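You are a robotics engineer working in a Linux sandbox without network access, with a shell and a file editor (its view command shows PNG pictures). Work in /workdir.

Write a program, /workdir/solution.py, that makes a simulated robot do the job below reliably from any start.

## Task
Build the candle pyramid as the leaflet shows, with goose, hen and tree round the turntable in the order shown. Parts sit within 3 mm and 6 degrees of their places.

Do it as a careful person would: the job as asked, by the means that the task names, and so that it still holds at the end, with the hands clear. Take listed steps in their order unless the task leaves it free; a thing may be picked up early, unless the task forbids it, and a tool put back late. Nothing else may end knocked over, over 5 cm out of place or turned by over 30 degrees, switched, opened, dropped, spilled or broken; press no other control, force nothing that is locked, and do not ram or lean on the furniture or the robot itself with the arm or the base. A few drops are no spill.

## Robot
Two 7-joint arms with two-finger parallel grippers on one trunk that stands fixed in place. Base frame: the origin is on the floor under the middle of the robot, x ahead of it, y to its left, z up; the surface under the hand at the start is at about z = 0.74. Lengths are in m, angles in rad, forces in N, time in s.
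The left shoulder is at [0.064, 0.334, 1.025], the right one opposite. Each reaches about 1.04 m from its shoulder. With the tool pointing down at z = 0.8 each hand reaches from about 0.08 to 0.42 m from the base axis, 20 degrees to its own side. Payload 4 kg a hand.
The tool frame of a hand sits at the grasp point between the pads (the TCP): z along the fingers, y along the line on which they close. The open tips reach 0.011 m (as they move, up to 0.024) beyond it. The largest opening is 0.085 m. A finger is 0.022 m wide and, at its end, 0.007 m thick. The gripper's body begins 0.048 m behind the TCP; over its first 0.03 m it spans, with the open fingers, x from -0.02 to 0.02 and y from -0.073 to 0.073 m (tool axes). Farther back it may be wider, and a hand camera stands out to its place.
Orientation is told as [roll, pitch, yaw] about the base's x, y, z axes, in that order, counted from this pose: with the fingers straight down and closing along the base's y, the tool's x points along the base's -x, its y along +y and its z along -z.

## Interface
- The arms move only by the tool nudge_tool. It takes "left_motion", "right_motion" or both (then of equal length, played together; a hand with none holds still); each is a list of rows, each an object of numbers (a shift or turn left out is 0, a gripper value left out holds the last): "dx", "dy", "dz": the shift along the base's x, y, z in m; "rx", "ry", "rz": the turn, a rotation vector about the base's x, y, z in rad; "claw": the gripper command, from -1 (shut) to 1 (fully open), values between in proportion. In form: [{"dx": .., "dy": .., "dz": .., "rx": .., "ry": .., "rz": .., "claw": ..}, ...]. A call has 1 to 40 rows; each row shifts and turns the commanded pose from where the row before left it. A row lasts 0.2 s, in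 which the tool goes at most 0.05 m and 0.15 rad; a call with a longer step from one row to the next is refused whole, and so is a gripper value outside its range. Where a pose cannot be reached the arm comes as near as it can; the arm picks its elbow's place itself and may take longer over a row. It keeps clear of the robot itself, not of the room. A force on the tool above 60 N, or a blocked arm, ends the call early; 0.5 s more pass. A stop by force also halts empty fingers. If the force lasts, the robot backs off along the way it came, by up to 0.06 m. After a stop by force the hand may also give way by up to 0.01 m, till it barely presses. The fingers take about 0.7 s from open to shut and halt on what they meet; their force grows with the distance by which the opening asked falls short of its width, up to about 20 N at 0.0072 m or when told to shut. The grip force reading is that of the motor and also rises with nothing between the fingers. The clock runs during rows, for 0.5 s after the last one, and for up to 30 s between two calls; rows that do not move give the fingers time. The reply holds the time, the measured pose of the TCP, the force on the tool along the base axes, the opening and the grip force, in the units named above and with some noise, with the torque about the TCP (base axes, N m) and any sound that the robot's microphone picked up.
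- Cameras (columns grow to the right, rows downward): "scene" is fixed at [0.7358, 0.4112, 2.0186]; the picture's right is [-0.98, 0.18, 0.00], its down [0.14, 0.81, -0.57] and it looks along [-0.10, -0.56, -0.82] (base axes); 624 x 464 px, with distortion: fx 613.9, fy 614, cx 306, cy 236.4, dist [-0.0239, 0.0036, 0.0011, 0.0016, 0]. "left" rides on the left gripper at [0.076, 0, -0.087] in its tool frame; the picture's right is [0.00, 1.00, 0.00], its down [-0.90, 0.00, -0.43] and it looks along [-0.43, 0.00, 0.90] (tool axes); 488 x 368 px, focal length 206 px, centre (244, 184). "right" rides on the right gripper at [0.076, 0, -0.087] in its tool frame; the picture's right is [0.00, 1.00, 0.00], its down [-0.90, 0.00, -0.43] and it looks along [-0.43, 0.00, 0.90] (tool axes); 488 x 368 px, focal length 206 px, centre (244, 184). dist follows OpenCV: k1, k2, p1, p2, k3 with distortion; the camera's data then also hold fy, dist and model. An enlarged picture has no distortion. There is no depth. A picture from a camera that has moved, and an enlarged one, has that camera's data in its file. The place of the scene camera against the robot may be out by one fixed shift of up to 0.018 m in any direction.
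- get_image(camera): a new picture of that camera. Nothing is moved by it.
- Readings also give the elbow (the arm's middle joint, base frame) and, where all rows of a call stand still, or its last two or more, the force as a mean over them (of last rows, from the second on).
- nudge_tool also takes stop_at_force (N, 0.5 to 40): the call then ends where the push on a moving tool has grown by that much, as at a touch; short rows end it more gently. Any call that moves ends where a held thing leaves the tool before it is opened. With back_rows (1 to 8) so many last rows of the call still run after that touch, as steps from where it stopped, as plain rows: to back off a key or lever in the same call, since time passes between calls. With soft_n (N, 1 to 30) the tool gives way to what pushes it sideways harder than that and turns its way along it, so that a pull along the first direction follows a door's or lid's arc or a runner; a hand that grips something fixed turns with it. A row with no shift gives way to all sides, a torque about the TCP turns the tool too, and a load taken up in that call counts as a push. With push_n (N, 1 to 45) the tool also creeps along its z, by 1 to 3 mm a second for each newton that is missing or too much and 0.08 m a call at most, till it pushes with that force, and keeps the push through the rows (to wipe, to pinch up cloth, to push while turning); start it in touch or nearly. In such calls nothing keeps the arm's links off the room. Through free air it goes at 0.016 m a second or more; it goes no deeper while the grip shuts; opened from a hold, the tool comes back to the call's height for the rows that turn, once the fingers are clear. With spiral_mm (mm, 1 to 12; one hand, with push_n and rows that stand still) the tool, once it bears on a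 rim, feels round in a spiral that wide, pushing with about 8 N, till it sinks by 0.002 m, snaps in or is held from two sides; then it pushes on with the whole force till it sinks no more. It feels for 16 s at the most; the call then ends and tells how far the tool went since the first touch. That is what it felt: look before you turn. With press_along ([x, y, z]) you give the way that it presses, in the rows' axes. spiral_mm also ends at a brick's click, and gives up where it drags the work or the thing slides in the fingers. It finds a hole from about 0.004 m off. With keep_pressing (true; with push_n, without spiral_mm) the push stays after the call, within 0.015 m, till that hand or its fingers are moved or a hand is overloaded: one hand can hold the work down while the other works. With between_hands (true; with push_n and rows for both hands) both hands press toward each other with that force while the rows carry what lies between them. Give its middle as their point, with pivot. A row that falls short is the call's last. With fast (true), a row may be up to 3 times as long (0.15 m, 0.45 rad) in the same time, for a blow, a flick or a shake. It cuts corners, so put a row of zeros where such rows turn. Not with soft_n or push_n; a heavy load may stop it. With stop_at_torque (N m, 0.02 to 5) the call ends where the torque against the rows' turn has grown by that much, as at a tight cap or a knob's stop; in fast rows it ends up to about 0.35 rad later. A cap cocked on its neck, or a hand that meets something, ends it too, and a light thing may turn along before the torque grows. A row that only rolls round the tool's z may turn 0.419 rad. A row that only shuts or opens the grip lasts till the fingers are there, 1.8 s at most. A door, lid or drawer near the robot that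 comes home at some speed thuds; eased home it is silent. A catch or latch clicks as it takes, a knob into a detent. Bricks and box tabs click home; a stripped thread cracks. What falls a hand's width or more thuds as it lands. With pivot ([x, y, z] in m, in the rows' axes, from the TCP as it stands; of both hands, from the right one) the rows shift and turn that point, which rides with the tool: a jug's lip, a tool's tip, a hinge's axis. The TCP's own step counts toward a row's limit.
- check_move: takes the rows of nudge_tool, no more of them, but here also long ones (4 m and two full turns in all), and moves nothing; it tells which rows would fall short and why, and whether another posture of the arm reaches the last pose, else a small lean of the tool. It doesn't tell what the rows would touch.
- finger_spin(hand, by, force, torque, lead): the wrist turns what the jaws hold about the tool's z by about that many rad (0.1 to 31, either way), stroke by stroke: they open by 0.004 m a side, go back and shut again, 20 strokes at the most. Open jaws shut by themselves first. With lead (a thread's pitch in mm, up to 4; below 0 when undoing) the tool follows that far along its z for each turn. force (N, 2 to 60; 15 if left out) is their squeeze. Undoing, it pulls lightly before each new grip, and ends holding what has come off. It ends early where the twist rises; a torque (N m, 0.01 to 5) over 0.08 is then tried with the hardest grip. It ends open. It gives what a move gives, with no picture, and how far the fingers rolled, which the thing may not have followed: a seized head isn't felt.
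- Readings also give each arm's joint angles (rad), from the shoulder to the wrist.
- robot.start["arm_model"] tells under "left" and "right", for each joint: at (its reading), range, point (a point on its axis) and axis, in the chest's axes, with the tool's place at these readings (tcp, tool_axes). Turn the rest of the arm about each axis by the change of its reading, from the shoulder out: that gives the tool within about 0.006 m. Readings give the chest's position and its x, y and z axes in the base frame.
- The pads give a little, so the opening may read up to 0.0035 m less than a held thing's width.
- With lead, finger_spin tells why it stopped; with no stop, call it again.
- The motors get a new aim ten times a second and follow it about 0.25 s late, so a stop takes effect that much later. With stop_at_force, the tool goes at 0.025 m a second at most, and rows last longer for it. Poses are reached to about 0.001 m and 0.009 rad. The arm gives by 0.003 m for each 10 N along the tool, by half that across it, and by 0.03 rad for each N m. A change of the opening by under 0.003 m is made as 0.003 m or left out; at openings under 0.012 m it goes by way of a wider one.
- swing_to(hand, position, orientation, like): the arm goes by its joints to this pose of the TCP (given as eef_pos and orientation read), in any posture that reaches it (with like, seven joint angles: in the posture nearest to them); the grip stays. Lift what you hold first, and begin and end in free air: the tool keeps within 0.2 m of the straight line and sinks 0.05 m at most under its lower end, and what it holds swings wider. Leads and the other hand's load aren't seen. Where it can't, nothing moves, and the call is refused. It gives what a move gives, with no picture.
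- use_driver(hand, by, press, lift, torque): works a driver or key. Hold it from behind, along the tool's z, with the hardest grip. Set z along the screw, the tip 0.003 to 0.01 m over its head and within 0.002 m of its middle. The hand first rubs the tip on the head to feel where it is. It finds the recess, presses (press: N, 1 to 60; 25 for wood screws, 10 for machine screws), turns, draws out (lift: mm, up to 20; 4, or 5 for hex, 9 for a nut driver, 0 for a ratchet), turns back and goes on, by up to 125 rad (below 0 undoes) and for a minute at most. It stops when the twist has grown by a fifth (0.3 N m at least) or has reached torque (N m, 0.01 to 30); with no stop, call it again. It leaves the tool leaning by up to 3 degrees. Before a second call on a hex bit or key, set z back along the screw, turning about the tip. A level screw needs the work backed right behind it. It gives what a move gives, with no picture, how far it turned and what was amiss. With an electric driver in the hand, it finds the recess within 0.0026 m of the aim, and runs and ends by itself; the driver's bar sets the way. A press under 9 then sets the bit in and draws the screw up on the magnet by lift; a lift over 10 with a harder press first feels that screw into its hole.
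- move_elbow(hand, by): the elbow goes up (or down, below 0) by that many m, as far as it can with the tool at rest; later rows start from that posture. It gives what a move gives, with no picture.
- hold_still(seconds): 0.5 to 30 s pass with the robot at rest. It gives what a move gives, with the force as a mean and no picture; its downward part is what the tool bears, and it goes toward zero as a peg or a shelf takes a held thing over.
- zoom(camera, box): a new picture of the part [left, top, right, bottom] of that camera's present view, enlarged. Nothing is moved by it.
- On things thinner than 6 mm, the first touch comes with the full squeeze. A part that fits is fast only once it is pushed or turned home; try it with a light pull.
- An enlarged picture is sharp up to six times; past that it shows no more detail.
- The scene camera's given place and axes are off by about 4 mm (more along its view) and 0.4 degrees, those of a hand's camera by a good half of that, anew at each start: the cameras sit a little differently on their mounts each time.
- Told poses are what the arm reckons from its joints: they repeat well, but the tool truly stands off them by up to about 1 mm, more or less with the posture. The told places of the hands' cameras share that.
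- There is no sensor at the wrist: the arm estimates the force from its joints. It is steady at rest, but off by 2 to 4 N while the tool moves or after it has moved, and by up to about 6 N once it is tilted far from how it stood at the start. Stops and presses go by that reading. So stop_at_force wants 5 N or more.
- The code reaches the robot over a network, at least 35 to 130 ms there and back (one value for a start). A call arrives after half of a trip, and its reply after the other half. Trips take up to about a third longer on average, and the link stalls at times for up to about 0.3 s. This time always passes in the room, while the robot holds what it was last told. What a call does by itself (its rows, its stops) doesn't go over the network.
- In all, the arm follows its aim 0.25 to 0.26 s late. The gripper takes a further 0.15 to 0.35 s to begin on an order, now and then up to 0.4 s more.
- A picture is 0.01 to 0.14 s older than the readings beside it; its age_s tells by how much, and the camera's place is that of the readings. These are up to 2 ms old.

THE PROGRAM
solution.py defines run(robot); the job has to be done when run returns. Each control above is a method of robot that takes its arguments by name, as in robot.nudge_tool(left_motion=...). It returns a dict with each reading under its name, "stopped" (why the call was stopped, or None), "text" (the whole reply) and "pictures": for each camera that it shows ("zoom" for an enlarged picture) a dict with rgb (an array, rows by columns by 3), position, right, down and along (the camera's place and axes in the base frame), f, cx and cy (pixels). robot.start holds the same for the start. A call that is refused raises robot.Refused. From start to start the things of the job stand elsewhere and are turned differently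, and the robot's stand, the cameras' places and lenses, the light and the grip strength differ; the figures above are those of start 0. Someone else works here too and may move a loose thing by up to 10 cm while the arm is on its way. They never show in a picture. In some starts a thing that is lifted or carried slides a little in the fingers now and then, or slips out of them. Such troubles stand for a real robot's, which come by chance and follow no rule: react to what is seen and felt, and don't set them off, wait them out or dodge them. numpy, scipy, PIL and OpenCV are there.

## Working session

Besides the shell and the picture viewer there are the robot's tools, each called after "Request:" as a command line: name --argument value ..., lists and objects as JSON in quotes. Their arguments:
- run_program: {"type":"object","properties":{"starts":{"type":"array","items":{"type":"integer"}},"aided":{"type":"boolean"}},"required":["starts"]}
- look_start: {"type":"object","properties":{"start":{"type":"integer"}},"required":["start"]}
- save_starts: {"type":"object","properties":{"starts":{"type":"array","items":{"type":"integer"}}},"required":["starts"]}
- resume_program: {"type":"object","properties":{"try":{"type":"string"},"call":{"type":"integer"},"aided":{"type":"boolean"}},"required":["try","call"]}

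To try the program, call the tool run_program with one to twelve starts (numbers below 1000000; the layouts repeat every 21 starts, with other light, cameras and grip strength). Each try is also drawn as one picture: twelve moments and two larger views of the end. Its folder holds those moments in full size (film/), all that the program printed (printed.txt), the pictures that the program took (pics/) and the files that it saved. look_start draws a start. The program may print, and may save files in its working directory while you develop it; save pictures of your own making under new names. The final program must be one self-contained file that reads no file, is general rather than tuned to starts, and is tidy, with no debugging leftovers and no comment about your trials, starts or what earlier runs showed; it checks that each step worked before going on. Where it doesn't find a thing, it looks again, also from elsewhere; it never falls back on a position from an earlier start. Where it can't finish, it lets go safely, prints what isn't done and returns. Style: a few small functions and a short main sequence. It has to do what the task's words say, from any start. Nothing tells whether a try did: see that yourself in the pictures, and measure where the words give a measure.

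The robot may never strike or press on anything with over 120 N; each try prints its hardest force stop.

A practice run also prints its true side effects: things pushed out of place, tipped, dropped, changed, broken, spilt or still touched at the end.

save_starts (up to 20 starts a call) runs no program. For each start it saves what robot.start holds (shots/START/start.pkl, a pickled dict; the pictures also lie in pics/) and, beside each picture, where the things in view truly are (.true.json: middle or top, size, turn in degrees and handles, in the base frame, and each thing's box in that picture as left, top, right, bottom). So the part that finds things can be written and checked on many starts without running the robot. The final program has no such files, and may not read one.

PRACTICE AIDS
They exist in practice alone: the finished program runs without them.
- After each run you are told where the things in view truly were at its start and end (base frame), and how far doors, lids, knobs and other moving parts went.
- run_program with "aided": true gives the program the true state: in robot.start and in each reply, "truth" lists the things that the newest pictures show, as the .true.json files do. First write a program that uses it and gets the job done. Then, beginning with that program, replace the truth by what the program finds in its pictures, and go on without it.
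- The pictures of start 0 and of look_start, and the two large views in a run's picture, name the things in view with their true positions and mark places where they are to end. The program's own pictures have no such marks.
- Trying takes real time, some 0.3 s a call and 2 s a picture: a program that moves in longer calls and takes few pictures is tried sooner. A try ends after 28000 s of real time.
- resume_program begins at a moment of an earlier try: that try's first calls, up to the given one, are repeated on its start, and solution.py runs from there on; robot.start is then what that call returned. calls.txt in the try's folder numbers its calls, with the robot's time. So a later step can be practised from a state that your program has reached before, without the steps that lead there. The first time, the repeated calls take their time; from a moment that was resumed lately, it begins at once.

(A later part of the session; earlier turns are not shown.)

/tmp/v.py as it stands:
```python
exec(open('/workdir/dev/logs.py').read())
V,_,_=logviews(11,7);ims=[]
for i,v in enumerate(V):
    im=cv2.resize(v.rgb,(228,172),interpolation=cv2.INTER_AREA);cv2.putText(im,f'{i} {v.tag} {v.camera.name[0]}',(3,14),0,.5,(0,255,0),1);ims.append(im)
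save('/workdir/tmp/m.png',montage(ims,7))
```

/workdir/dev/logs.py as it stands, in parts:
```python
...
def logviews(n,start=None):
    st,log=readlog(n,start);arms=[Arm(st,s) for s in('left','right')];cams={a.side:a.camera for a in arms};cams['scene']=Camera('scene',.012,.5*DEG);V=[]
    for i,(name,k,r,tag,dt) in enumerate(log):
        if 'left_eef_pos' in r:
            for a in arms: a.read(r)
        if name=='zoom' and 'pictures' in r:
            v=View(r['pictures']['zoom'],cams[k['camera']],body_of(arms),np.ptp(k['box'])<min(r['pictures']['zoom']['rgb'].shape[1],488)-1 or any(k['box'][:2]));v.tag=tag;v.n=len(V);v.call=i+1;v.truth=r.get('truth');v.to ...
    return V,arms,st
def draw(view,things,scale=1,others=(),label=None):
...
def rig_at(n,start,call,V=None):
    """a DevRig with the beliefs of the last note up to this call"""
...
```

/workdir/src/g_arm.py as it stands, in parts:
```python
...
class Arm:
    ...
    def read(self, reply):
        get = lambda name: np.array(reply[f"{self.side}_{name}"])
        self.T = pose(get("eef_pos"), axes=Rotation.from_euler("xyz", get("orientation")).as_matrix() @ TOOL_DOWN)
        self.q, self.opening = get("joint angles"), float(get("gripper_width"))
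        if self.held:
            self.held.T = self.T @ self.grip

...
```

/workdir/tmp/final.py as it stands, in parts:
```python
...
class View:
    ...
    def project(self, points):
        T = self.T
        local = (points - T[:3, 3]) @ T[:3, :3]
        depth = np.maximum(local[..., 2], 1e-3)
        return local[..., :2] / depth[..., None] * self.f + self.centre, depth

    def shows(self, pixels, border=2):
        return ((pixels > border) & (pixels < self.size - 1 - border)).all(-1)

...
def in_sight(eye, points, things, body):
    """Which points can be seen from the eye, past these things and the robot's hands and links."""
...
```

```bash
cd /workdir && for s in 15 16 3; do echo "== $s"; grep -E "EXP|trouble|review|raked|closed|plan" runs/018_start$s/notes.txt | cut -c1-140 | head -48; done
```

```text
== 15
74 t=96 c=103 EXP layout 15 [[0.985  0.1023 0.7822] [0.9273 0.0613 0.7511] [ 0.8702 -0.2006  0.7524] [ 0.7004 -0.4037  0.7516]]
74 t=96 c=103 EXP rake far
74 t=96 c=103 EXP no plan
74 t=96 c=103 EXP review
86 t=129 c=104 review v46,47,48,49,50,51,52,53,54,55 []
86 t=129 c=104 EXP corner
86 t=129 c=113 plan vane 104.2 any None [0.0135] 0
93 t=150 c=114 closed None 0.0148 0.01381
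97 t=154 c=114 EXP set_down
102 t=165 c=115 EXP corner
102 t=165 c=115 plan vane 103.7 any None [0.0135] 0
109 t=173 c=115 closed None 0.0144 0.01351
113 t=176 c=116 EXP set_down
119 t=187 c=117 EXP review
153 t=223 c=128 review v74,75,76,77,78,79,80,81,82,83,84,85 []
153 t=223 c=128 EXP shifted turntable(0.83) [ 0.05 -0.06]
153 t=223 c=129 plan column 100.1 any None [0.0154] 0
153 t=223 c=129 plan column 100.1 any None [0.0154] 0
153 t=223 c=129 plan column 100.1 any None [0.0154] 0
153 t=223 c=129 plan candle 100.1 any None [0.014] 0
153 t=223 c=130 plan candle 100.1 any None [0.014] 0
153 t=223 c=130 plan candle 100.1 any None [0.014] 0
153 t=223 c=130 plan vane 100.3 any None [0.0102] 0
153 t=223 c=131 plan vane 100.3 any None [0.0102] 0
153 t=223 c=132 plan yoke 100.6 any None [0.018] 0
153 t=223 c=132 plan hub 100.1 any None [0.0158] 0
153 t=223 c=133 plan tree 100.1 any None [0.0268] 0
153 t=223 c=134 plan hen 100.2 any None [0.022] 0
153 t=223 c=134 plan goose 100.2 any None [0.022] 0
153 t=223 c=134 plan vane 999 any None [0.0102] 0
153 t=223 c=135 plan vane 101.2 any None [0.0102] 0
160 t=249 c=135 closed None 0.0112 0.0105
167 t=264 c=137 plan vane 999 any None [0.0102] 0
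167 t=264 c=137 plan vane 999 any None [0.0102] 0
167 t=264 c=138 plan turntable 0.2797 left [1] [0.008] 0
170 t=270 c=140 trouble the turntable is not where it was
196 t=307 c=143 review v99,100,101,102,103 [turntable]
208 t=332 c=151 plan vane 999 any None [0.0102] 0
208 t=332 c=152 plan turntable 0.271 left [3] [0.008] 0
215 t=349 c=152 closed None 0.0076 0.008
216 t=351 c=152 plan turntable 0.1101 left [45] [0.008] 0
236 t=377 c=162 plan vane 999 any None [0.0102] 0
236 t=377 c=166 plan goose 0.9009 left [44] [0.0168] 0
246 t=405 c=169 closed None 0.0164 0.0168
247 t=407 c=169 plan goose 0.382 left [112] [0.0168] 0
268 t=436 c=180 EXP shifted base(0.78) [-0.04  0.05]
268 t=436 c=181 plan vane 999 any None [0.0102] 0
268 t=436 c=185 plan hen 1.224 right [115] [0.0169] 0
== 16
90 t=103 c=112 EXP layout 16 [[0.8685 0.3602 0.751 ] [0.7008 0.6628 0.7511] [0.665  0.316  0.7518]]
90 t=103 c=112 EXP fetch far
90 t=103 c=121 plan vane 103.8 any None [0.0102] 0
98 t=145 c=121 closed None 0.0144 0.01351
102 t=148 c=121 EXP set_down
108 t=168 c=125 EXP review
132 t=199 c=127 review v71,72,73,74,75 []
132 t=199 c=127 EXP rake
135 t=215 c=130 raked it fell short [-0.0798 -0.0057 -0.    ] [ 0.2582  0.0184 -0.9659]
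136 t=217 c=130 EXP review
146 t=221 c=130 review v76,77,78,79,80,81,82,83 [vane]
158 t=245 c=137 EXP shifted stand(0.74) [0.05 0.05]
158 t=245 c=137 EXP fetch column
158 t=245 c=138 plan column 100.1 any None [0.0154] 0
163 t=257 c=141 trouble the column is not where it was
185 t=293 c=165 review v99,100,101,102,103 [column]
198 t=340 c=176 EXP fetch column
198 t=340 c=177 plan column 106.4 any None [0.0154] 0
205 t=359 c=178 closed None 0.0188 0.019
211 t=363 c=179 EXP set_down
217 t=376 c=180 EXP review
243 t=419 c=192 review v125,126,127,128,129 [candle]
261 t=462 c=198 plan candle 106.1 any None [0.014] 0
261 t=462 c=198 plan candle 106.1 any None [0.014] 0
261 t=462 c=199 plan vane 100.3 any None [0.0102] 0
261 t=462 c=199 plan vane 100.2 any None [0.0102] 0
261 t=462 c=199 plan vane 100.3 any None [0.0102] 0
261 t=462 c=200 plan yoke 100.3 any None [0.018] 0
261 t=462 c=200 plan hub 100.1 any None [0.0158] 0
261 t=462 c=201 plan tree 100.1 any None [0.0268] 0
261 t=462 c=201 plan hen 100.2 any None [0.022] 0
261 t=462 c=202 plan goose 100.4 any None [0.022] 0
261 t=462 c=203 plan vane 101.1 any None [0.0102] 0
261 t=462 c=203 plan vane 109.2 any None [0.0102] 0
261 t=462 c=203 plan column 106.4 any None [0.0154] 0
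261 t=462 c=203 plan column 999 any None [0.0154] 0
261 t=462 c=204 plan column 999 any None [0.0154] 0
261 t=462 c=204 plan candle 100.1 any None [0.014] 0
261 t=462 c=205 plan turntable 0.257 left [0] [0.008] 0
269 t=482 c=206 closed None 0.0076 0.008
270 t=484 c=206 plan turntable 0.084 left [45] [0.008] 0
291 t=506 c=213 plan column 999 any None [0.0154] 0
291 t=506 c=215 plan goose 1.121 left [65] [0.0168] 0
301 t=530 c=216 closed None 0.0163 0.01684
302 t=532 c=216 plan goose 0.4882 left [112] [0.0168] 0
308 t=546 c=220 EXP drop
311 t=553 c=220 trouble the goose slipped out of the left hand
325 t=567 c=221 review v153,154,155,156,157,158,159,160,161,162 [goose]
== 3
155 t=332 c=203 EXP layout 3 [[ 0.8678 -0.1419  0.752 ] [ 0.6416 -0.4126  0.7533]]
155 t=332 c=203 EXP rake far
159 t=379 c=206 raked it fell short [-0.0788 -0.0137 -0.    ] [ 0.5651  0.0983 -0.8192]
160 t=381 c=206 EXP review
172 t=387 c=206 review v84,85,86,87,88,89,90,91,92 [vane]
278 t=622 c=290 plan column 100.1 any None [0.0154] 0
278 t=622 c=290 plan column 100.1 any None [0.0154] 0
278 t=622 c=290 plan column 100.1 any None [0.0154] 0
278 t=622 c=291 plan candle 100.1 any None [0.014] 0
278 t=622 c=291 plan candle 100.1 any None [0.014] 0
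278 t=622 c=291 plan candle 100.1 any None [0.014] 0
278 t=622 c=299 plan vane 100.3 any None [0.0102] 0
278 t=622 c=299 plan vane 100.3 any None [0.0102] 0
278 t=622 c=300 plan yoke 100.3 any None [0.018] 0
278 t=622 c=301 plan hub 100.1 any None [0.0158] 0
278 t=622 c=301 plan tree 100.1 any None [0.0268] 0
278 t=622 c=302 plan hen 100.3 any None [0.022] 0
278 t=622 c=302 plan goose 100.3 any None [0.022] 0
278 t=622 c=303 plan vane 101 any None [0.0102] 0
278 t=622 c=303 plan vane 102.2 any None [0.0102] 0
278 t=622 c=304 plan vane 103.8 any None [0.0102] 0
278 t=622 c=305 plan turntable 0.2481 left [1] [0.008] 0
285 t=672 c=305 closed None 0.0076 0.008
286 t=675 c=305 plan turntable 0.138 left [45] [0.008] 0
315 t=710 c=319 EXP shifted goose(0.89) [0.06 0.06]
315 t=710 c=321 plan goose 999 any None [0.022] 0
315 t=710 c=321 trouble no way was found to bring a goose to its place
346 t=766 c=326 review v172,173,174,175,176 [vane]
364 t=811 c=331 plan vane 107.5 any None [0.0102] 0
364 t=811 c=332 plan goose 999 any None [0.022] 0
364 t=811 c=332 trouble no way was found to bring a goose to its place
391 t=855 c=340 review v191,192,193,194,195 [goose vane]
408 t=899 c=349 plan vane 100.3 any None [0.0102] 0
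408 t=899 c=352 plan goose 1.749 left [44] [0.0168] 0
417 t=927 c=352 closed None 0.0163 0.0168
418 t=929 c=352 plan goose 0.4649 left [112] [0.0168] 0
438 t=955 c=364 plan hen 1.413 left [110] [0.0169] 0
448 t=978 c=365 closed None 0.0168 0.01694
449 t=980 c=365 plan hen 0.6805 left [156] [0.0169] 0
464 t=1004 c=372 EXP drop
467 t=1013 c=372 trouble the hen slipped out of the left hand
481 t=1030 c=373 review v221,222,223,224,225,226,227,228 [hen]
498 t=1071 c=382 plan hen 999 any None [0.022] 0
498 t=1071 c=382 trouble no way was found to bring a hen to its place
508 t=1080 c=383 review v234,235,236,237,238,239,240,241 []
508 t=1080 c=384 plan hen 999 any None [0.022] 0
508 t=1080 c=384 trouble no way was found to bring a hen to its place
518 t=1085 c=385 review v242,243,244,245,246,247,248,249 [hen]
```

View /workdir/runs/018_start15/film.png

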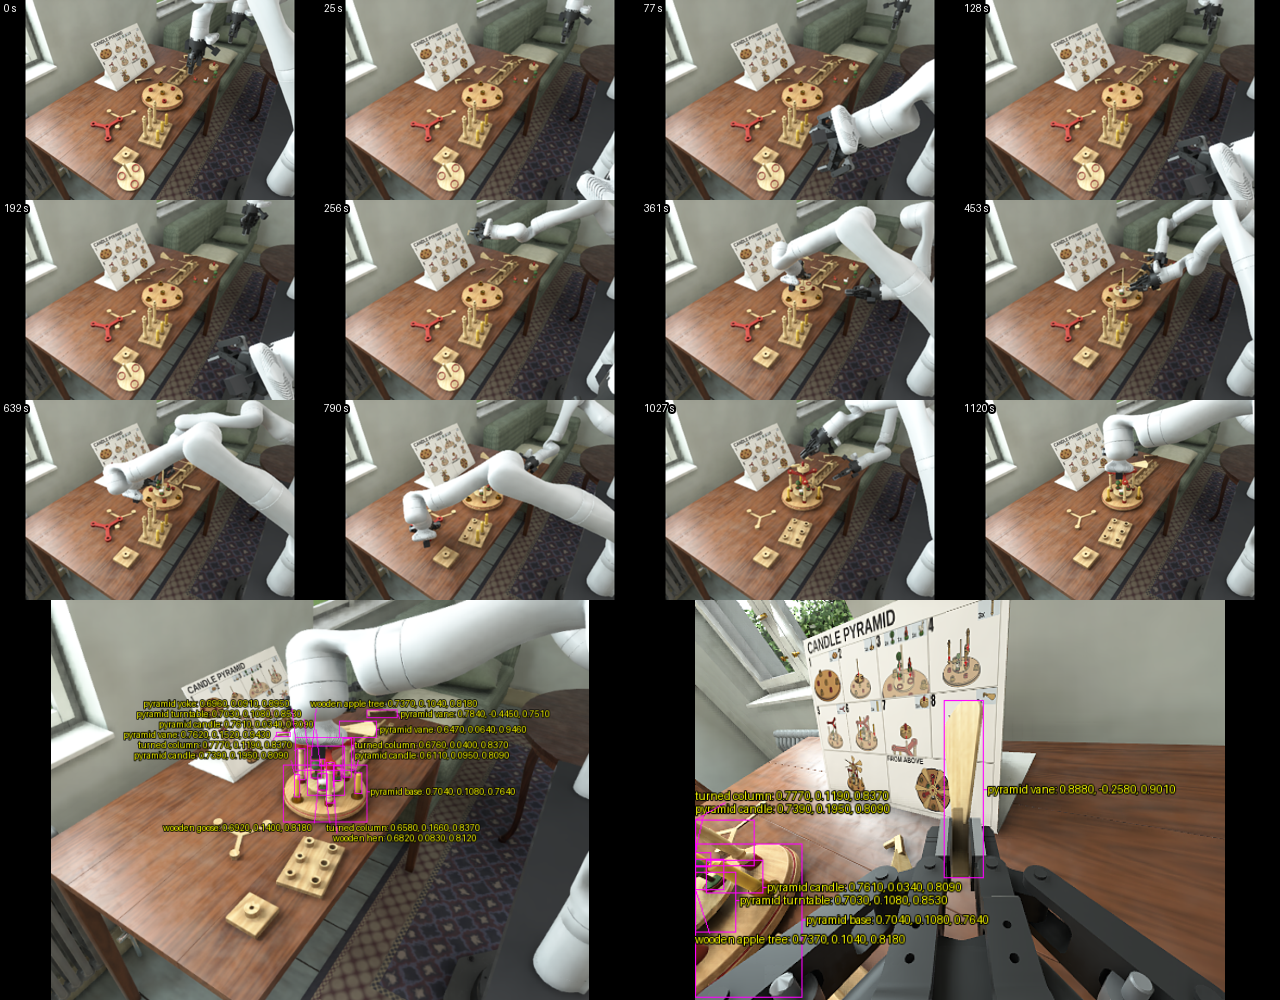

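```bash
cd /workdir && grep -E "found|slot" runs/018_start15/notes.txt | head -30 | cut -c1-120; echo; sed -n 1,400p runs/018_start15/notes.txt | grep -E "EXP|trouble|review|doubted" | cut -c1-170 | sed -n 1,60p; cat src/f_find.py | sed -n 1,311p | grep -n "^def \|^class \|    def "
```

```text
74 t=96 c=20 found stand(0.75) 0.3753
74 t=96 c=28 found rack(0.73) 0.3131
74 t=96 c=36 slot column(0.80) 0.9676 [0.2 -0.1 1.3 | -0.3 -0.2 11.2]
74 t=96 c=36 slot column(0.81) 0.9572 [0.5 -0.2 0.9 | -0.2 -0.2 -6.1]
74 t=96 c=37 slot column(0.79) 0.9184 [0.5 -0.1 0.8 | -0.1 -0.2 -11.8]
74 t=96 c=38 slot candle(0.78) 0.9924 [0.3 0.1 -0.6 | -0.1 -0.2 -23.0]
74 t=96 c=38 slot candle(0.80) 1.051 [0.4 -0.2 -0.5 | -0.3 -0.2 12.4]
74 t=96 c=38 slot candle(0.88) 1.108 [0.1 -0.0 -0.0 | -0.1 -0.0 -0.9]
74 t=96 c=40 slot vane(0.28) 0.05676 [-29.7 -9.6 -14.6 | 2.5 -20.2 7.5]
74 t=96 c=41 slot vane(0.92) 1.123 [0.1 0.6 -0.3 | -0.1 -0.4 -0.5]
74 t=96 c=41 slot vane(0.46) 0.4465 [17.1 -38.4 20.4 | -4.3 52.6 25.4]
74 t=96 c=41 slot vane(0.88) 1.074 [0.3 0.6 -0.2 | -0.6 -0.3 -0.5]
74 t=96 c=42 slot vane(0.43) 0.4142 [4.8 -8.8 15.0 | 11.5 54.0 3.2]
74 t=96 c=42 slot vane(0.21) 0.007129 [-7.2 2.3 -13.8 | -6.0 -7.2 1.2]
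74 t=96 c=46 found yoke(0.96) 0.3846
74 t=96 c=54 found turntable(0.83) 0.1692
74 t=96 c=58 found hub(0.92) 0.34
74 t=96 c=62 found tree(0.88) 0.2626
74 t=96 c=68 found hen(0.84) 0.2456
74 t=96 c=73 found goose(0.81) 0.1841
74 t=96 c=78 found block(0.89) 0.3528
74 t=96 c=82 found tripod(0.85) 0.1898
74 t=96 c=87 found vane(0.88) 0.3724
74 t=96 c=92 found vane(0.87) 0.3397
74 t=96 c=96 found vane(0.82) 0.2955
74 t=96 c=101 found vane(0.68) -0.02166
208 t=332 c=151 found turntable(0.82) 0.1078

74 t=96 c=103 EXP layout 15 [[0.985  0.1023 0.7822] [0.9273 0.0613 0.7511] [ 0.8702 -0.2006  0.7524] [ 0.7004 -0.4037  0.7516]]
74 t=96 c=103 EXP rake far
74 t=96 c=103 EXP no plan
74 t=96 c=103 EXP review
86 t=129 c=104 review v46,47,48,49,50,51,52,53,54,55 []
86 t=129 c=104 EXP corner
97 t=154 c=114 EXP set_down
102 t=165 c=115 EXP corner
113 t=176 c=116 EXP set_down
119 t=187 c=117 EXP review
131 t=192 c=118 doubted vane(0.88) (np.float64(0.11462450592885376), np.float64(0.8379446640316206)) vane(0.10) [-1.5 -0.4 -0.6 | 0.1 0.1 -0.6]
131 t=192 c=118 doubted vane(0.79) (np.float64(0.1285140562248996), np.float64(0.8232931726907631)) vane(0.27) [-0.6 1.8 -3.0 | -0.2 0.5 -0.0]
153 t=223 c=128 review v74,75,76,77,78,79,80,81,82,83,84,85 []
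153 t=223 c=128 EXP shifted turntable(0.83) [ 0.05 -0.06]
170 t=270 c=140 trouble the turntable is not where it was
183 t=282 c=141 doubted vane(0.90) (np.float64(0.2607003891050584), np.float64(0.6926070038910506)) vane(0.18) [-0.2 0.3 -0.5 | -0.1 0.6 -0.3]
196 t=307 c=143 review v99,100,101,102,103 [turntable]
268 t=436 c=180 EXP shifted base(0.78) [-0.04  0.05]
283 t=462 c=195 trouble the turntable is not seen where it should be
297 t=489 c=198 doubted base(0.78) (np.float64(0.2770780856423174), np.float64(0.6926952141057935)) base(0.18) [-0.8 0.0 -0.6 | 0.4 0.7 -0.9]
297 t=489 c=198 doubted turntable(0.15) (np.float64(0.3467153284671533), np.float64(0.6313868613138686)) turntable(0.27) [-0.3 0.6 -0.8 | 1.7 1.8 0.6]
304 t=504 c=202 review v151,152,153 []
20:def colour_maps(rgb):
34:def shadows(view, shapes, balls=(), margin=1):
50:def votes_of(view, things, table):
67:def probes_of(kind, count=120):
84:class Table:
87:    def __init__(self):
90:    def margin(self, points):
94:    def missed(self, view):
101:    def cells(self, centre, radius, step, heights):
106:    def trace(self, evidence, centre):
122:class Evidence:
125:    def __init__(self, views, things, table):
135:    def under(points):
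139:    def lift(self, kind, poses):
145:    def read(self, k, poses, points, colours):
155:    def at(self, points, colour, least=-1):
160:    def score(self, kind, poses, count=None):
175:def guesses(kind, evidence, centre, radius, count=20000):
194:def distinct(kind, poses, scores, count, apart):
203:def climb(kind, evidence, poses):
220:def edge_votes(view, poses, edges, blur=1.1):
228:def shake(thing, views, others, spread):
241:def best_spin(thing, views):
249:def views_of(thing, views, count=5):
262:def judge(kind, poses, evidence):
281:def find(kind, evidence, centre, radius):
295:def find_leaflet(evidence, centre):
```

```bash
cd /workdir && cat src/f_find.py
```

```text
# ---------------------------------------------------------------- finding things

# Which way is up, in a part's own frame, when it lies at rest. Whatever is not listed stands flat.
BIRD_RESTS = (Z, Z, Y, -Y, (1, 0, 0.15), (-0.6, 0, -0.1))
RESTS = {"turntable": (Z, (0.31, 0, 0.95), (0.95, 0, -0.33)), "yoke": (Z,), "column": (X, Z), "candle": (X, Z),
         "hub": (Z, Z, X, (0.67, 0, -0.74)), "tree": (Z, X), "goose": BIRD_RESTS, "hen": BIRD_RESTS,
         "vane": ((0, -0.91, 0.42), (0.14, -0.99, 0.06), (-0.19, -0.6, 0.78), (-0.08, 0.53, -0.85), (0, 0.9, -0.3),
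                  (0.25, -0.4, 0.88))}
TELLING = {"turntable": RED, "yoke": RED, "hub": RED, "hen": RED, "goose": GREEN, "tree": GREEN, "candle": YELLOW}
# A point (mm) and an axis about which half a turn leaves a thing looking much the same.
LOOKALIKES = {"rack": (20 * X, Z), "goose": (Z, Z), "hen": (Z, Z), "vane": (5 * Z, X), "column": (65 * Z, X),
              "candle": (37 * Z, X)}
WAYS = polar(np.sqrt(1 - np.linspace(-1, 1, 150) ** 2), 137.5 * np.arange(150), np.linspace(-1, 1, 150))
FLAT = np.array([5 * MM, 5 * MM, 0.3 * MM, 0.1 * DEG, 0.1 * DEG, 8 * DEG])
FREE = np.repeat([5 * MM, 8 * DEG], 3)


def colour_maps(rgb):
    """How much each pixel looks like wood, red, green, yellow, white and the bare table (0 to 1)."""
    level = np.log(cv2.GaussianBlur(rgb.astype(np.float32), (0, 0), 0.9) + 8)
    u, v, light = level[..., 0] - level[..., 1], level[..., 1] - level[..., 2], level[..., 1]
    soft = lambda *margins: np.clip(0.5 + np.min(margins, 0) / 0.08, 0, 1)
    glaring = soft(2 * (light - 5.52), v + 0.05, 3 * (0.015 - u))
    return np.stack([np.maximum(soft(v - 1.3 * u - 0.025, v - 0.14, u + 0.1, light - 3.6), 0.8 * glaring),
                     soft((u - v - 0.24) / 2),
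                     soft(-u - 0.16, v - 0.08),
                     soft(v - 0.55 - 0.4 * u, v - 1.3 * u - 0.2, u + 0.1, (light - 4.3) / 3),
                     soft(0.12 - abs(u), 0.27 - abs(v), v - 1.3 * u + 0.04, (light - 4.45) / 3),
                     soft(1.3 * u + 0.03 - v, v - 0.3 * u + 0.04, light - 3.3)], -1)


def shadows(view, shapes, balls=(), margin=1):
    """The pixels that these shapes (each with its pose) and balls cover, colour by colour."""
    masks = np.zeros((OTHER + 1,) + view.rgb.shape[:2], np.uint8)
    for shape, T in shapes:
        pixel, depth = view.project(apply(T, shape.middle[None])[0])
        for solid in shape.solids if depth < 2 * shape.radius or view.shows(pixel, -2 * shape.radius * view.f / depth) else ():
            pixels, depth = view.project(apply(T, solid.corners))
            if depth.min() > 0.008:
                cv2.fillConvexPoly(masks[solid.colour], cv2.convexHull(np.round(pixels).astype(np.int32)), 1)
    for middle, radius in balls:
        pixel, depth = view.project(middle)
        if depth > radius + 0.02:
            cv2.circle(masks[OTHER], np.round(pixel).astype(int).tolist(), int(1.1 * radius * view.f / depth), 1, -1)
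    return np.stack([cv2.dilate(mask, np.ones((2 * margin + 1,) * 2, np.uint8)) for mask in masks], -1) > 0


def votes_of(view, things, table):
    """Each pixel's vote on each colour: 100 for, -100 against, -1 if a known thing explains it, 0 if it cannot tell."""
    if view.votes is None:
        maps, (hands, *balls) = colour_maps(view.rgb), view.body
        doubt = 0.6 * maps[..., :BARE].max(-1, keepdims=True) * (1 - maps)
        view.votes = np.round(50 * (2 * maps - 1 + doubt)).astype(np.int8) * 2 | 1
        view.votes[shadows(view, hands, zip(*balls), 4).any(-1)] = 0
    votes, known = view.votes.copy(), shadows(view, [(t.shape, t.T) for t in things])
    covered = known.any(-1, keepdims=True) & (votes != 0)
    alike = cv2.dilate(np.uint8(known[..., :OTHER] | known[..., OTHER:]), np.ones((5, 5), np.uint8)) > 0
    votes[covered & (votes < -25)] = -25
    votes[covered & (alike | (np.arange(OTHER) == BARE))] = -1
    votes[(votes > 0) & table.missed(view)[..., None]] = -1
    return np.pad(votes, ((1, 1), (1, 1), (0, 0)))


@functools.cache
def probes_of(kind, count=120):
    """Points on a kind's skin and in the air round it: places, colours and their weights as seen from each of WAYS."""
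    shape = SHAPES[kind]
    skin = shape.skin[(shape.skin[:, 6] != OTHER) & (shape.skin[:, 5] > -0.9) | (kind == "vane")]
    chance = np.bincount(skin[:, 7].astype(int))[skin[:, 7].astype(int)] ** -0.3
    inner = skin[CHANCE.choice(len(skin), count, p=chance / chance.sum())]
    offset = 2.5 * MM + 0.04 * shape.radius
    air = CHANCE.choice(skin, 8000)[:, :3] + 2 * offset * unit(CHANCE.normal(size=(8000, 3)))
    far, nearest = cKDTree(shape.skin[:, :3]).query(air)
    outer, out = shape.skin[nearest], unit(air - shape.skin[nearest, :3])
    outer[:, :3] += offset * out
    outer = outer[(far > offset) & ~shape.contains(air) & (outer[:, 6] != OTHER) & (out[:, 2] > -0.9)][:count]
    seen = [np.maximum(inner[:, 3:6] @ way, 0) * ~shape.hides(inner[:, :3] + 0.3 * MM * inner[:, 3:6], way) for way in WAYS]
    beside = [~shape.hides(outer[:, :3] + unit(outer[:, :3] - way), way) for way in WAYS]
    return [(p[:, :3], p[:, 6].astype(np.int32), np.float32(w)) for p, w in ((inner, seen), (outer, beside))]


class Table:
    """The table's top: its height and, once it has been seen, its outline."""

    def __init__(self):
        self.height, self.sides = TABLE, np.array([[0, 0, -9.0]])

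    def margin(self, points):
        """How far points lie inside the outline."""
        return -(points[..., :2] @ self.sides[:, :2].T + self.sides[:, 2]).max(-1)

    def missed(self, view):
        """The pixels that look past the table's edge."""
        pixels = grid(*[np.linspace(0, size - 1, 60) for size in view.size[::-1]])[:, ::-1]
        rays = np.c_[(pixels - view.centre) / view.f, np.ones(len(pixels))] @ view.T[:3, :3].T
        ground = view.T[:3, 3] + rays * (view.T[2, 3] - self.height) / np.maximum(-rays[:, 2:], 1e-3)
        return cv2.resize(self.margin(ground).reshape(60, 60), view.size.tolist()) < 0

    def cells(self, centre, radius, step, heights):
        span = np.arange(-radius, radius, step)
        cells = grid(span, span, heights) + [*centre[:2], self.height]
        return cells[(norm(cells[:, :2] - centre[:2]) < radius) & (self.margin(cells) > -0.01)]

    def trace(self, evidence, centre):
        """Take as the outline the rectangle round this place that holds most bare top and least else."""
        span, centre, best = np.arange(-90, 91), np.r_[centre[:2], self.height], -np.inf
        cells = grid(span, span, [0])
        bare = np.float32(evidence.at(centre + 0.01 * cells, BARE) - 0.22).reshape(181, 181)
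        for turn in yawed(np.arange(0, 180, 2) * DEG):
            worth, ends = sample(bare, apply(turn, cells)[:, 1::-1] + 90).reshape(181, 181), [[60, 120]]
            for _ in range(4):
                worth = worth.T
                sums = np.cumsum(worth[:, slice(*ends[-1])].sum(1))
                ends.append([sums[:80].argmin(), 100 + sums[100:].argmax()])
            if (total := np.diff(sums[ends[-1]])[0]) > best:
                best, corners = total, apply(turn, grid(span[ends[-1]], span[ends[-2]], [0]))
        self.sides = ConvexHull((centre + 0.01 * corners)[:, :2]).equations


class Evidence:
    """What some pictures tell by their colours, apart from the things that are known already."""

    def __init__(self, views, things, table):
        self.views, self.things, self.table = views, things, table
        self.votes = [votes_of(view, things, table) for view in views]
        self.ground = np.full((800, 800), table.height)
        for thing in things:
            if thing.kind in ("base", "stand", "rack") or thing.kind == "turntable" and thing.seat:
                points = apply(thing.T, thing.shape.skin[thing.shape.skin[:, 2] < 0.05, :3])
                np.maximum.at(self.ground, self.under(points), points[:, 2] - MM)

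    @staticmethod
    def under(points):
        cells = (points[..., :2] / (4 * MM) + 400).astype(int).clip(0, 799)
        return cells[..., 0], cells[..., 1]

    def lift(self, kind, poses):
        """How far a kind in each of these poses hovers over the table and the flat things on it."""
        hull = SHAPES[kind].hull
        points = apply(poses, np.vstack([hull[::len(hull) // 40 + 1], probes_of(kind)[0][0][:30]]))
        return (points[..., 2] - self.ground[self.under(points)]).min(1)

    def read(self, k, poses, points, colours):
        """The votes of one view on points, with their colours, that ride with each of these poses."""
        view, votes = self.views[k], self.votes[k]
        lens = np.array([[view.f, 0, view.centre[0] + 1.5], [0, view.f, view.centre[1] + 1.5], [0, 0, 1]])
        rows = (lens @ inv(view.T)[:3] @ poses).astype(np.float32).transpose(1, 0, 2)
        x, y, depth = rows @ np.c_[points, np.ones(len(points))].T.astype(np.float32)
        scale = 1 / np.maximum(depth, np.float32(MM))
        x, y = ((v * scale).clip(0, size + 1).astype(np.int32) for v, size in zip((x, y), view.size.tolist()))
        return votes.ravel().take((y * votes.shape[1] + x) * votes.shape[2] + colours) * np.float32(0.01)

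    def at(self, points, colour, least=-1):
        """The pictures' mean vote on a colour at these points; weak where few of them can tell."""
        votes = np.vstack([self.read(k, np.eye(4)[None], points, colour) for k in range(len(self.views))])
        return np.maximum(votes, least).sum(0) / ((votes != 0).sum(0) + 0.3 * len(self.views) ** 0.5)

    def score(self, kind, poses, count=None):
        """How well each pose of a kind fills out a patch of its colours, with none to spare (1 at best)."""
        sums = np.zeros((2, 2, len(poses)))
        middles = poses[:, :3, :3] @ SHAPES[kind].middle + poses[:, :3, 3]
        for k, view in enumerate(self.views):
            i = np.nonzero(view.shows(view.project(middles)[0], -20))[0]
            ways = (np.einsum("ij,ijk->ik", view.T[:3, 3] - middles[i], poses[i, :3, :3]) @ WAYS.T).argmax(1)
            for outer, (points, colours, weights) in enumerate(probes_of(kind) if len(i) else ()):
                votes = self.read(k, poses[i], points[:count], colours[:count])
                weights = weights[ways, :count] * (votes != 0)
                sums[outer][:, i] += (weights * (np.maximum(votes, 0) if outer else votes)).mean(1), weights.mean(1)
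        inside, outside = sums[:, 0] / (sums[:, 1] + [[0.06 * len(self.views) ** 0.5], [0.01]])
        return inside - 0.7 * outside


def guesses(kind, evidence, centre, radius, count=20000):
    """Random poses at rest or leaning, each with a point of its most telling colour where that colour is seen."""
    skin, colour, loose = SHAPES[kind].skin, TELLING.get(kind, WOOD), kind in RESTS
    step = max(4 * MM, radius / 110)
    cells = evidence.table.cells(centre, radius, step, np.arange(0.005, 0.055, 0.012))
    cells[:, 2] += evidence.ground[evidence.under(cells)] - evidence.table.height
    chance = evidence.at(cells, colour, 0) ** 4 + 1e-12
    cells = cells[CHANCE.choice(len(cells), count, p=chance / chance.sum())]
    ups = CHANCE.choice(unit(RESTS.get(kind, [Z])), count)
    ups = unit(ups + loose * CHANCE.normal(size=ups.shape) * CHANCE.choice([0.02, 0.1, 0.25], (count, 1)))
    poses = yawed(CHANCE.uniform(0, 2 * np.pi, count)) @ pose(turn=unit(np.cross(ups, Z)) * np.arccos(ups[:, 2:]))
    marks = CHANCE.choice(skin[skin[:, 6] == colour, :3], count)
    poses = pose(cells + CHANCE.uniform(-step, step, cells.shape) / 2) @ poses @ pose(-marks)
    lift = evidence.lift(kind, poses)
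    poses[:, 2, 3] -= np.where(CHANCE.random(count) < 0.3, np.minimum(lift, 0), lift)
    poses[:, 2, 3] = poses[:, 2, 3] if loose else evidence.table.height
    return poses


def distinct(kind, poses, scores, count, apart):
    """The best poses that lie at least so far apart."""
    marks, kept = apply(poses, probes_of(kind)[0][0][:25]), []
    for i in np.argsort(-scores)[:40 * count]:
        if len(kept) < count and all(norm(marks[i][:, None] - marks[k]).min(1).mean() > apart for k in kept):
            kept.append(i)
    return poses[kept]


def climb(kind, evidence, poses):
    """Let each pose climb to the best score near it by random steps; returns poses and scores."""
    middle, every, loose = SHAPES[kind].skin[:, :3].mean(0), np.arange(len(poses)), kind in RESTS
    freedom = np.repeat([1, 1 / SHAPES[kind].radius], 3) * (1 if loose else np.array([1, 1, 0, 0, 0, 1]))
    for size in np.geomspace(8 * MM, 1 * MM, 11):
        steps = CHANCE.normal(size=(len(poses), 30, 6)) * size * freedom * (CHANCE.random((len(poses), 30, 6)) < 0.6)
        steps[:, 0] = 0
        tries = moved((poses @ pose(middle))[:, None], steps) @ pose(-middle)
        tries[:, -6:] = poses[:, None] @ yawed(CHANCE.uniform(0, 2 * np.pi, (len(poses), 6)))
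        tries = tries.reshape(-1, 4, 4)
        lift = evidence.lift(kind, tries) * loose
        tries[:, 2, 3] -= np.minimum(lift, 0)
        scores = (evidence.score(kind, tries) - 2 * np.clip(lift, 0, 0.03)).reshape(len(poses), -1)
        poses = tries.reshape(len(poses), -1, 4, 4)[every, scores.argmax(1)]
    return poses, scores.max(1)


def edge_votes(view, poses, edges, blur=1.1):
    """How much of a change of colour lies along these edges of a thing in each of its poses."""
    pixels, normals, _ = edge_normals(view, apply(poses, edges[:, :3]), edges[:, 3:6] @ poses[:, :3, :3].transpose(0, 2, 1))
    sides = [sample(view.smooth(blur), pixels + 1.3 * k * blur * normals) for k in (1, -1)]
    change = norm(sides[0] - sides[1])
    return (change / (change + 0.1) * view.shows(pixels)).sum(1)


def shake(thing, views, others, spread):
    """Try random steps of about this spread, then smaller ones, for the pose whose edges lie best on the pictures'."""
    middle = pose(thing.shape.skin[:, :3].mean(0))
    for size in (1, 0.7, 0.5, 0.3):
        outlines = [(view, contour(thing, view, others, 35)) for view in views]
        for _ in range(4):
            steps = CHANCE.normal(size=(100, 6)) * size * spread * (CHANCE.random((100, 6)) < 0.6)
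            poses = np.vstack([[thing.T], moved(thing.T @ middle, steps) @ inv(middle)])
            votes = sum(edge_votes(view, poses, edges, max(1, 2 * MM * size * view.f / view.project(thing.T[:3, 3])[1]))
                        for view, edges in outlines if len(edges))
            thing.T = poses[np.argmax(votes)]


def best_spin(thing, views):
    """Turn a round thing about its z till the rims of its holes lie on edges in the pictures."""
    poses = thing.T @ yawed(np.arange(-60, 60, 2) * DEG)
    above = [view for view in views if (view.T[:3, 3] - thing.T[:3, 3]) @ thing.T[:3, 2] > 0]
    if above:
        thing.T = poses[sum(edge_votes(view, poses, thing.shape.rims) for view in above).argmax()]


def views_of(thing, views, count=5):
    """The views that show a thing best, no two of them from the same place."""
    points, chosen = apply(thing.T, probes_of(thing.kind)[0][0][:30]), {}
    for view in views:
        pixels, depth = view.project(points)
        shown = points[view.shows(pixels)]
        if len(shown) > 10:
            worth = in_sight(view.T[:3, 3], shown, [], view.body).sum() * min(view.f / depth.mean(), 1500) ** 0.5
            place = tuple(view.told[:3, 3].round(2))
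            chosen[place] = max(chosen.get(place, (0, None)), (worth, view), key=lambda c: c[0])
    return [view for worth, view in sorted(chosen.values(), key=lambda c: -c[0])[:count] if worth]


def judge(kind, poses, evidence):
    """Fit a thing to the edges from each of these poses; returns the one that the pictures bear out best."""
    best, spread = None, FREE if kind in RESTS else FLAT
    for T in poses:
        thing = Thing(kind, T)
        views = views_of(thing, evidence.views)
        shake(thing, views, evidence.things, spread * np.repeat([0.8, min(1.5, 0.05 / thing.shape.radius)], 3))
        fit([thing], views, [spread], evidence.things, 3 * MM)
        if kind in ("base", "turntable", "hub"):
            best_spin(thing, views)
            fit([thing], views, [spread], evidence.things, 3 * MM)
        thing.score = thing.match + 0.5 * evidence.score(kind, thing.T[None])[0]
        if not best or thing.score > best.score:
            best = thing
        if best.match > 0.85:
            break
    return best


def find(kind, evidence, centre, radius):
    """The likeliest thing of a kind within radius of a place, apart from the known things."""
    poses = guesses(kind, evidence, centre, radius)
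    poses = poses[np.argsort(-evidence.score(kind, poses, 40))[:2000]]
    poses, scores = climb(kind, evidence, distinct(kind, poses, evidence.score(kind, poses), 24, 3 * MM))
    good = scores > scores.max() - 0.15
    thing = judge(kind, distinct(kind, poses[good], scores[good], 6, 2 * MM), evidence)
    if kind in LOOKALIKES:
        middle, axis = LOOKALIKES[kind]
        flipped = judge(kind, [thing.T @ pose(middle * MM, np.pi * axis) @ pose(-middle * MM)], evidence)
        thing = max(thing, flipped, key=lambda t: t.score)
    return thing


def find_leaflet(evidence, centre):
    """The leaflet, by its foot: a white strip that faces the robot with bare table before and beside it."""
    span, step, centre = np.arange(-70, 71), 0.008, np.r_[centre[:2], evidence.table.height]
    ground = grid(span, span, [0]) * step
    white = evidence.at(ground + centre, WHITE) * (norm(ground) > 0.15) - evidence.at(ground + centre, BARE)
    white = white.reshape(len(span), -1)
    strip = grid((0.008, 0.03), np.linspace(-0.2, 0.2, 11), [0])
    bare = np.vstack([strip * [-1, 1, 1], grid((0.005, 0.02, 0.035), (-0.225, -0.245, 0.225, 0.245), [0])])
    places, best = grid(span[30:-30], span[30:-30], [0]), (-np.inf, None)
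    for turn in yawed(np.arctan2(centre[1], centre[0]) + np.arange(-75, 76, 2) * DEG):
        cells = [np.round(places[:, None] + apply(turn, p) / step).astype(int).clip(-70, 70) + 70 for p in (strip, bare)]
        inside, outside = (white[c[..., 0], c[..., 1]].mean(1) for c in cells)
        k = (inside - outside).argmax()
        best = max(best, (inside[k] - outside[k], pose(places[k] * step + centre) @ turn), key=lambda b: b[0])
    leaflet = Thing("leaflet", best[1])
    fit([leaflet], evidence.views, [FLAT * [1, 1, 1, 1, 1, 0.2]], evidence.things, 10 * MM)
    return leaflet
```

```bash
cd /workdir && grep -n "^SURE\|^DOUBT\|SURE, \|SURE =" src/*.py; cat runs/01[4-8]*/notes.txt | grep " found " | sed -E 's/.* found ([a-z]+)\(([0-9.]+)\) (.*)/\1 \2 \3/' | awk '$2>0.55 && $3<0.16 {printf "%s %s %.2f; ", $1,$2,$3}' | fold -w 200; echo; echo; grep -E "found|slot|base" runs/018_start3/notes.txt | head -75 | cut -d' ' -f1,4-6 | tr '\n' ';' | fold -w 200
```

```text
src/a_math.py:19:SURE = 0.6                                          # share of a thing's edges that must be seen to believe in it
src/a_math.py:20:DOUBT = 0.36                                        # share under which a thing is not where it was thought to be
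tripod 0.82 0.14; vane 0.56 -0.00; vane 0.56 -0.00; turntable 0.82 0.12; vane 0.74 0.04; goose 0.84 0.14; tripod 0.84 0.11; vane 0.59 0.15; vane 0.62 0.08; turntable 0.82 0.10; vane 0.68 -0.02; turnta
ble 0.82 0.11; goose 0.81 -0.02; tree 0.86 0.14; vane 0.59 0.10; vane 0.64 0.02; hen 0.75 0.02; hen 0.57 -0.00; hen 0.66 -0.10; hen 0.64 -0.01; 

27 base base(0.78) v4,6,8,10;80 found stand(0.74) 0.373;80 found rack(0.66) 0.3481;80 calib base(0.76) stand(0.74);80 slot column(0.75) 0.8937;80 slot column(0.75) 0.8631;80 slot column(0.73) 0.8389;8
0 slot candle(0.85) 1.075;80 slot candle(0.83) 1.05;80 slot candle(0.80) 1.019;80 slot vane(0.36) 0.3359;80 slot vane(0.78) 1.012;80 slot vane(0.20) 0.03206;80 slot vane(0.42) 0.4106;80 slot vane(0.89
) 1.018;80 slot vane(0.88) 1.026;80 found yoke(0.90) 0.4027;80 found turntable(0.81) 0.2414;80 found hub(0.93) 0.3022;80 found tree(0.86) 0.1423;80 found hen(0.87) 0.2851;80 found goose(0.89) 0.2644;8
0 found block(0.86) 0.2214;80 found tripod(0.77) 0.2569;80 found vane(0.89) 0.3345;80 found vane(0.77) 0.3137;80 found vane(0.78) 0.2305;80 found vane(0.44) 0.1014;80 slot vane(0.32) 0.2322;80 slot va
ne(0.39) 0.3184;80 slot vane(0.21) 0.05912;80 slot vane(0.38) 0.3664;80 found vane(0.36) 0.04646;105 slot vane(0.29) 0.2306;105 slot vane(0.31) 0.2785;105 slot vane(0.21) 0.05826;105 slot vane(0.42) 0
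.4063;105 found vane(0.50) 0.04457;105 slot vane(0.30) 0.2635;105 slot vane(0.39) 0.3567;105 slot vane(0.19) 0.03746;105 slot vane(0.18) -0.01677;105 found vane(0.48) 0.1413;130 slot vane(0.32) 0.2417
;130 slot vane(0.28) 0.2404;130 slot vane(0.19) 0.02019;130 slot vane(0.28) 0.2706;130 found vane(0.36) 0.02782;130 slot vane(0.29) 0.2056;130 slot vane(0.37) 0.3278;130 slot vane(0.14) 0.001752;130 s
lot vane(0.29) 0.2855;130 found vane(0.54) 0.117;154 slot vane(0.32) 0.2655;154 slot vane(0.45) 0.4342;154 slot vane(0.20) 0.04708;154 slot vane(0.37) 0.3653;154 found vane(0.54) 0.07614;154 slot vane
(0.29) 0.2082;154 slot vane(0.33) 0.295;154 slot vane(0.28) 0.2184;154 slot vane(0.43) 0.4172;154 found vane(0.49) -0.001847;188 slot vane(0.47) 0.444;188 slot vane(0.74) 0.7265;188 slot vane(0.23) 0.
1308;188 slot vane(0.26) 0.1111;188 found vane(0.79) 0.3383;188 found vane(0.50) 0.1459;188 slot vane(0.59) 0.5832;188 slot vane(0.29) 0.2517;188 slot vane(0.27) 0.2147;188 slot vane(0.35) 0.3109;188 
found vane(0.50) 0.1252;216 slot vane(0.40) 0.378;
```

```bash
cd /workdir && cat dev/v.py dev/logs.py
```

```text
"""overlay of believed things on the views of a note: python3 dev/v.py run start call[,call] kinds [word]"""
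exec(open('/workdir/dev/logs.py').read())
run,start=sys.argv[1:3];V,arms,st=logviews(run,start);N=pickle.load(open(rundir(run,start)+'/notes.pkl','rb'));ims=[]
for call in sys.argv[3].split(','):
    n=[n for n in N if n['line'].split()[0]==call and n['views'] and (len(sys.argv)<6 or sys.argv[5] in n['line'])][-1];print(n['line'])
    last=[m for m in N if m['line'].split()[0]==call][-1]
    W=[Thing(k,T) for k,T in last['things']]
    for i in n['views'][:int(os.environ.get('N',3)) if (os:=__import__('os')) else 3]:
        v=V[i];v.camera.fix=last['fix'][v.camera.name]
        im=draw(v,[t for t in W if t.kind in sys.argv[4].split(',')],488/v.size[0],W,f'{call} {v.camera.name}')
        ims.append(cv2.resize(im,(488,368)))
while len(ims)%3: ims.append(ims[0]*0)
cv2.imwrite('/workdir/tmp/v.png',np.vstack([np.hstack(ims[i:i+3]) for i in range(0,len(ims),3)])[...,::-1])
exec(open('/workdir/dev/lib.py').read())
def rundir(n,start=None):
    g=sorted(glob.glob('/workdir/runs/*' if n is None else f'/workdir/runs/{int(n):03d}_start{"*" if start is None else start}'));return g[-1]
def readlog(n,start=None): return pickle.load(open(rundir(n,start)+'/log.pkl','rb'))
def logviews(n,start=None):
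    st,log=readlog(n,start);arms=[Arm(st,s) for s in('left','right')];cams={a.side:a.camera for a in arms};cams['scene']=Camera('scene',.012,.5*DEG);V=[]
    for i,(name,k,r,tag,dt) in enumerate(log):
        if 'left_eef_pos' in r:
            for a in arms: a.read(r)
        if name=='zoom' and 'pictures' in r:
            v=View(r['pictures']['zoom'],cams[k['camera']],body_of(arms),np.ptp(k['box'])<min(r['pictures']['zoom']['rgb'].shape[1],488)-1 or any(k['box'][:2]));v.tag=tag;v.n=len(V);v.call=i+1;v.truth=r.get('truth');v.tools={a.side:(a.T,a.q,a.opening) for a in arms};V.append(v)
    return V,arms,st
def draw(view,things,scale=1,others=(),label=None):
    im=cv2.resize(view.rgb,None,fx=scale,fy=scale,interpolation=cv2.INTER_CUBIC if scale>1 else cv2.INTER_AREA)
    for t in things:
        e=contour(t,view,list(things)+list(others),500)
        if not len(e): continue
        px,n,_=edge_normals(view,apply(t.T,e[:,:3]),e[:,3:]@t.T[:3,:3].T)
        off,st=find_edges(view,px,n,4)
        ok=((abs(off)<1)&(st>0)).any(1)
        for p,o in zip(px,ok): cv2.circle(im,tuple(np.round(((p+.5)*scale-.5)*16).astype(int)),11,(0,255,255) if o else (0,0,255),-1,cv2.LINE_AA,4)
    if label is not None: cv2.putText(im,str(label),(3,14),0,.5,(0,255,0),1)
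    return im
def mk(shape,T):
    SHAPES['x']=shape;return Thing('x',T)
def rig_at(n,start,call,V=None):
    """a DevRig with the beliefs of the last note up to this call"""
    st,log=readlog(n,start);N=pickle.load(open(rundir(n,start)+'/notes.pkl','rb'))
    note=[m for m in N if int(m['line'].split()[0])<=call][-1];rig=DevRig(Fake(st));rig.out=sys.stdout
    restore(rig,note)
    r=[r for _,_,r,_,_ in log[:call] if 'left_eef_pos' in r][-1]
    for a in rig.arms: a.read(r);rig.robot.arms[a.side].read(r)
    for v in V or (): v.camera={c.name:c for c in [a.camera for a in rig.arms]+[rig.scene]}[v.camera.name]
    return rig
```

```bash
cd /workdir && export OPENBLAS_NUM_THREADS=1 && cat > dev/w.py <<'EOF'
"""views (by call range) that show a place best, with believed things: python3 dev/w.py run start call_of_belief x y [from to] [kinds]"""
exec(open('/workdir/dev/logs.py').read())
import os
run,start,call=sys.argv[1],sys.argv[2],int(sys.argv[3]);p=np.array([float(sys.argv[4]),float(sys.argv[5]),float(os.environ.get('Z',.76))])
a,b=(int(x) for x in sys.argv[6:8]) if len(sys.argv)>7 else (0,call)
kinds=sys.argv[8].split(',') if len(sys.argv)>8 else ['vane']
V,arms,st=logviews(run,start);rig=rig_at(run,start,call,V);R=float(os.environ.get('R',.12));ims=[];seen={}
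for v in V:
    px,d=v.project(p)
    if a<=v.call<=b and d>0 and v.shows(px,20) and in_sight(v.T[:3,3],p[None],[],v.body)[0]:
        k=tuple(v.told[:3,3].round(2));seen[k]=max(seen.get(k,(0,0)),(v.f/d,v.n))
for _,n in sorted(seen.values())[::-1][:int(os.environ.get('N',6))]:
    v=V[n];px,d=v.project(p);h=R*v.f/d;s=200/h
    im=draw(v,[t for t in rig.things if t.kind in kinds],s,rig.things)
    c=((px+.5)*s).astype(int);im=np.pad(im,((200,200),(200,200),(0,0)))[c[1]+50:c[1]+350,c[0]:c[0]+400].copy();cv2.putText(im,f'{v.call} {v.camera.name}',(3,14),0,.5,(0,255,0),1);ims.append(im)
while len(ims)%3: ims.append(ims[0]*0)
cv2.imwrite('/workdir/tmp/v.png',np.vstack([np.hstack(ims[i:i+3]) for i in range(0,len(ims),3)])[...,::-1])
for t in rig.things:
    if t.kind in kinds: print(t.kind,t.T[:3,3].round(3),t.T[2,:3].round(2))
EOF
R=.2 timeout 300 python3 dev/w.py 18 3 155 0.74 -0.22
```

```text
vane [ 0.7   -0.128  0.773] [ 0.   -0.06  1.  ]
vane [ 0.7   -0.073  0.773] [-0.   -0.06  1.  ]
vane [ 0.642 -0.413  0.753] [-0.   -0.9   0.44]
vane [ 0.868 -0.142  0.752] [-0.   -0.9   0.44]
vane [ 0.726 -0.314  0.781] [-0.4  -0.37  0.84]
```

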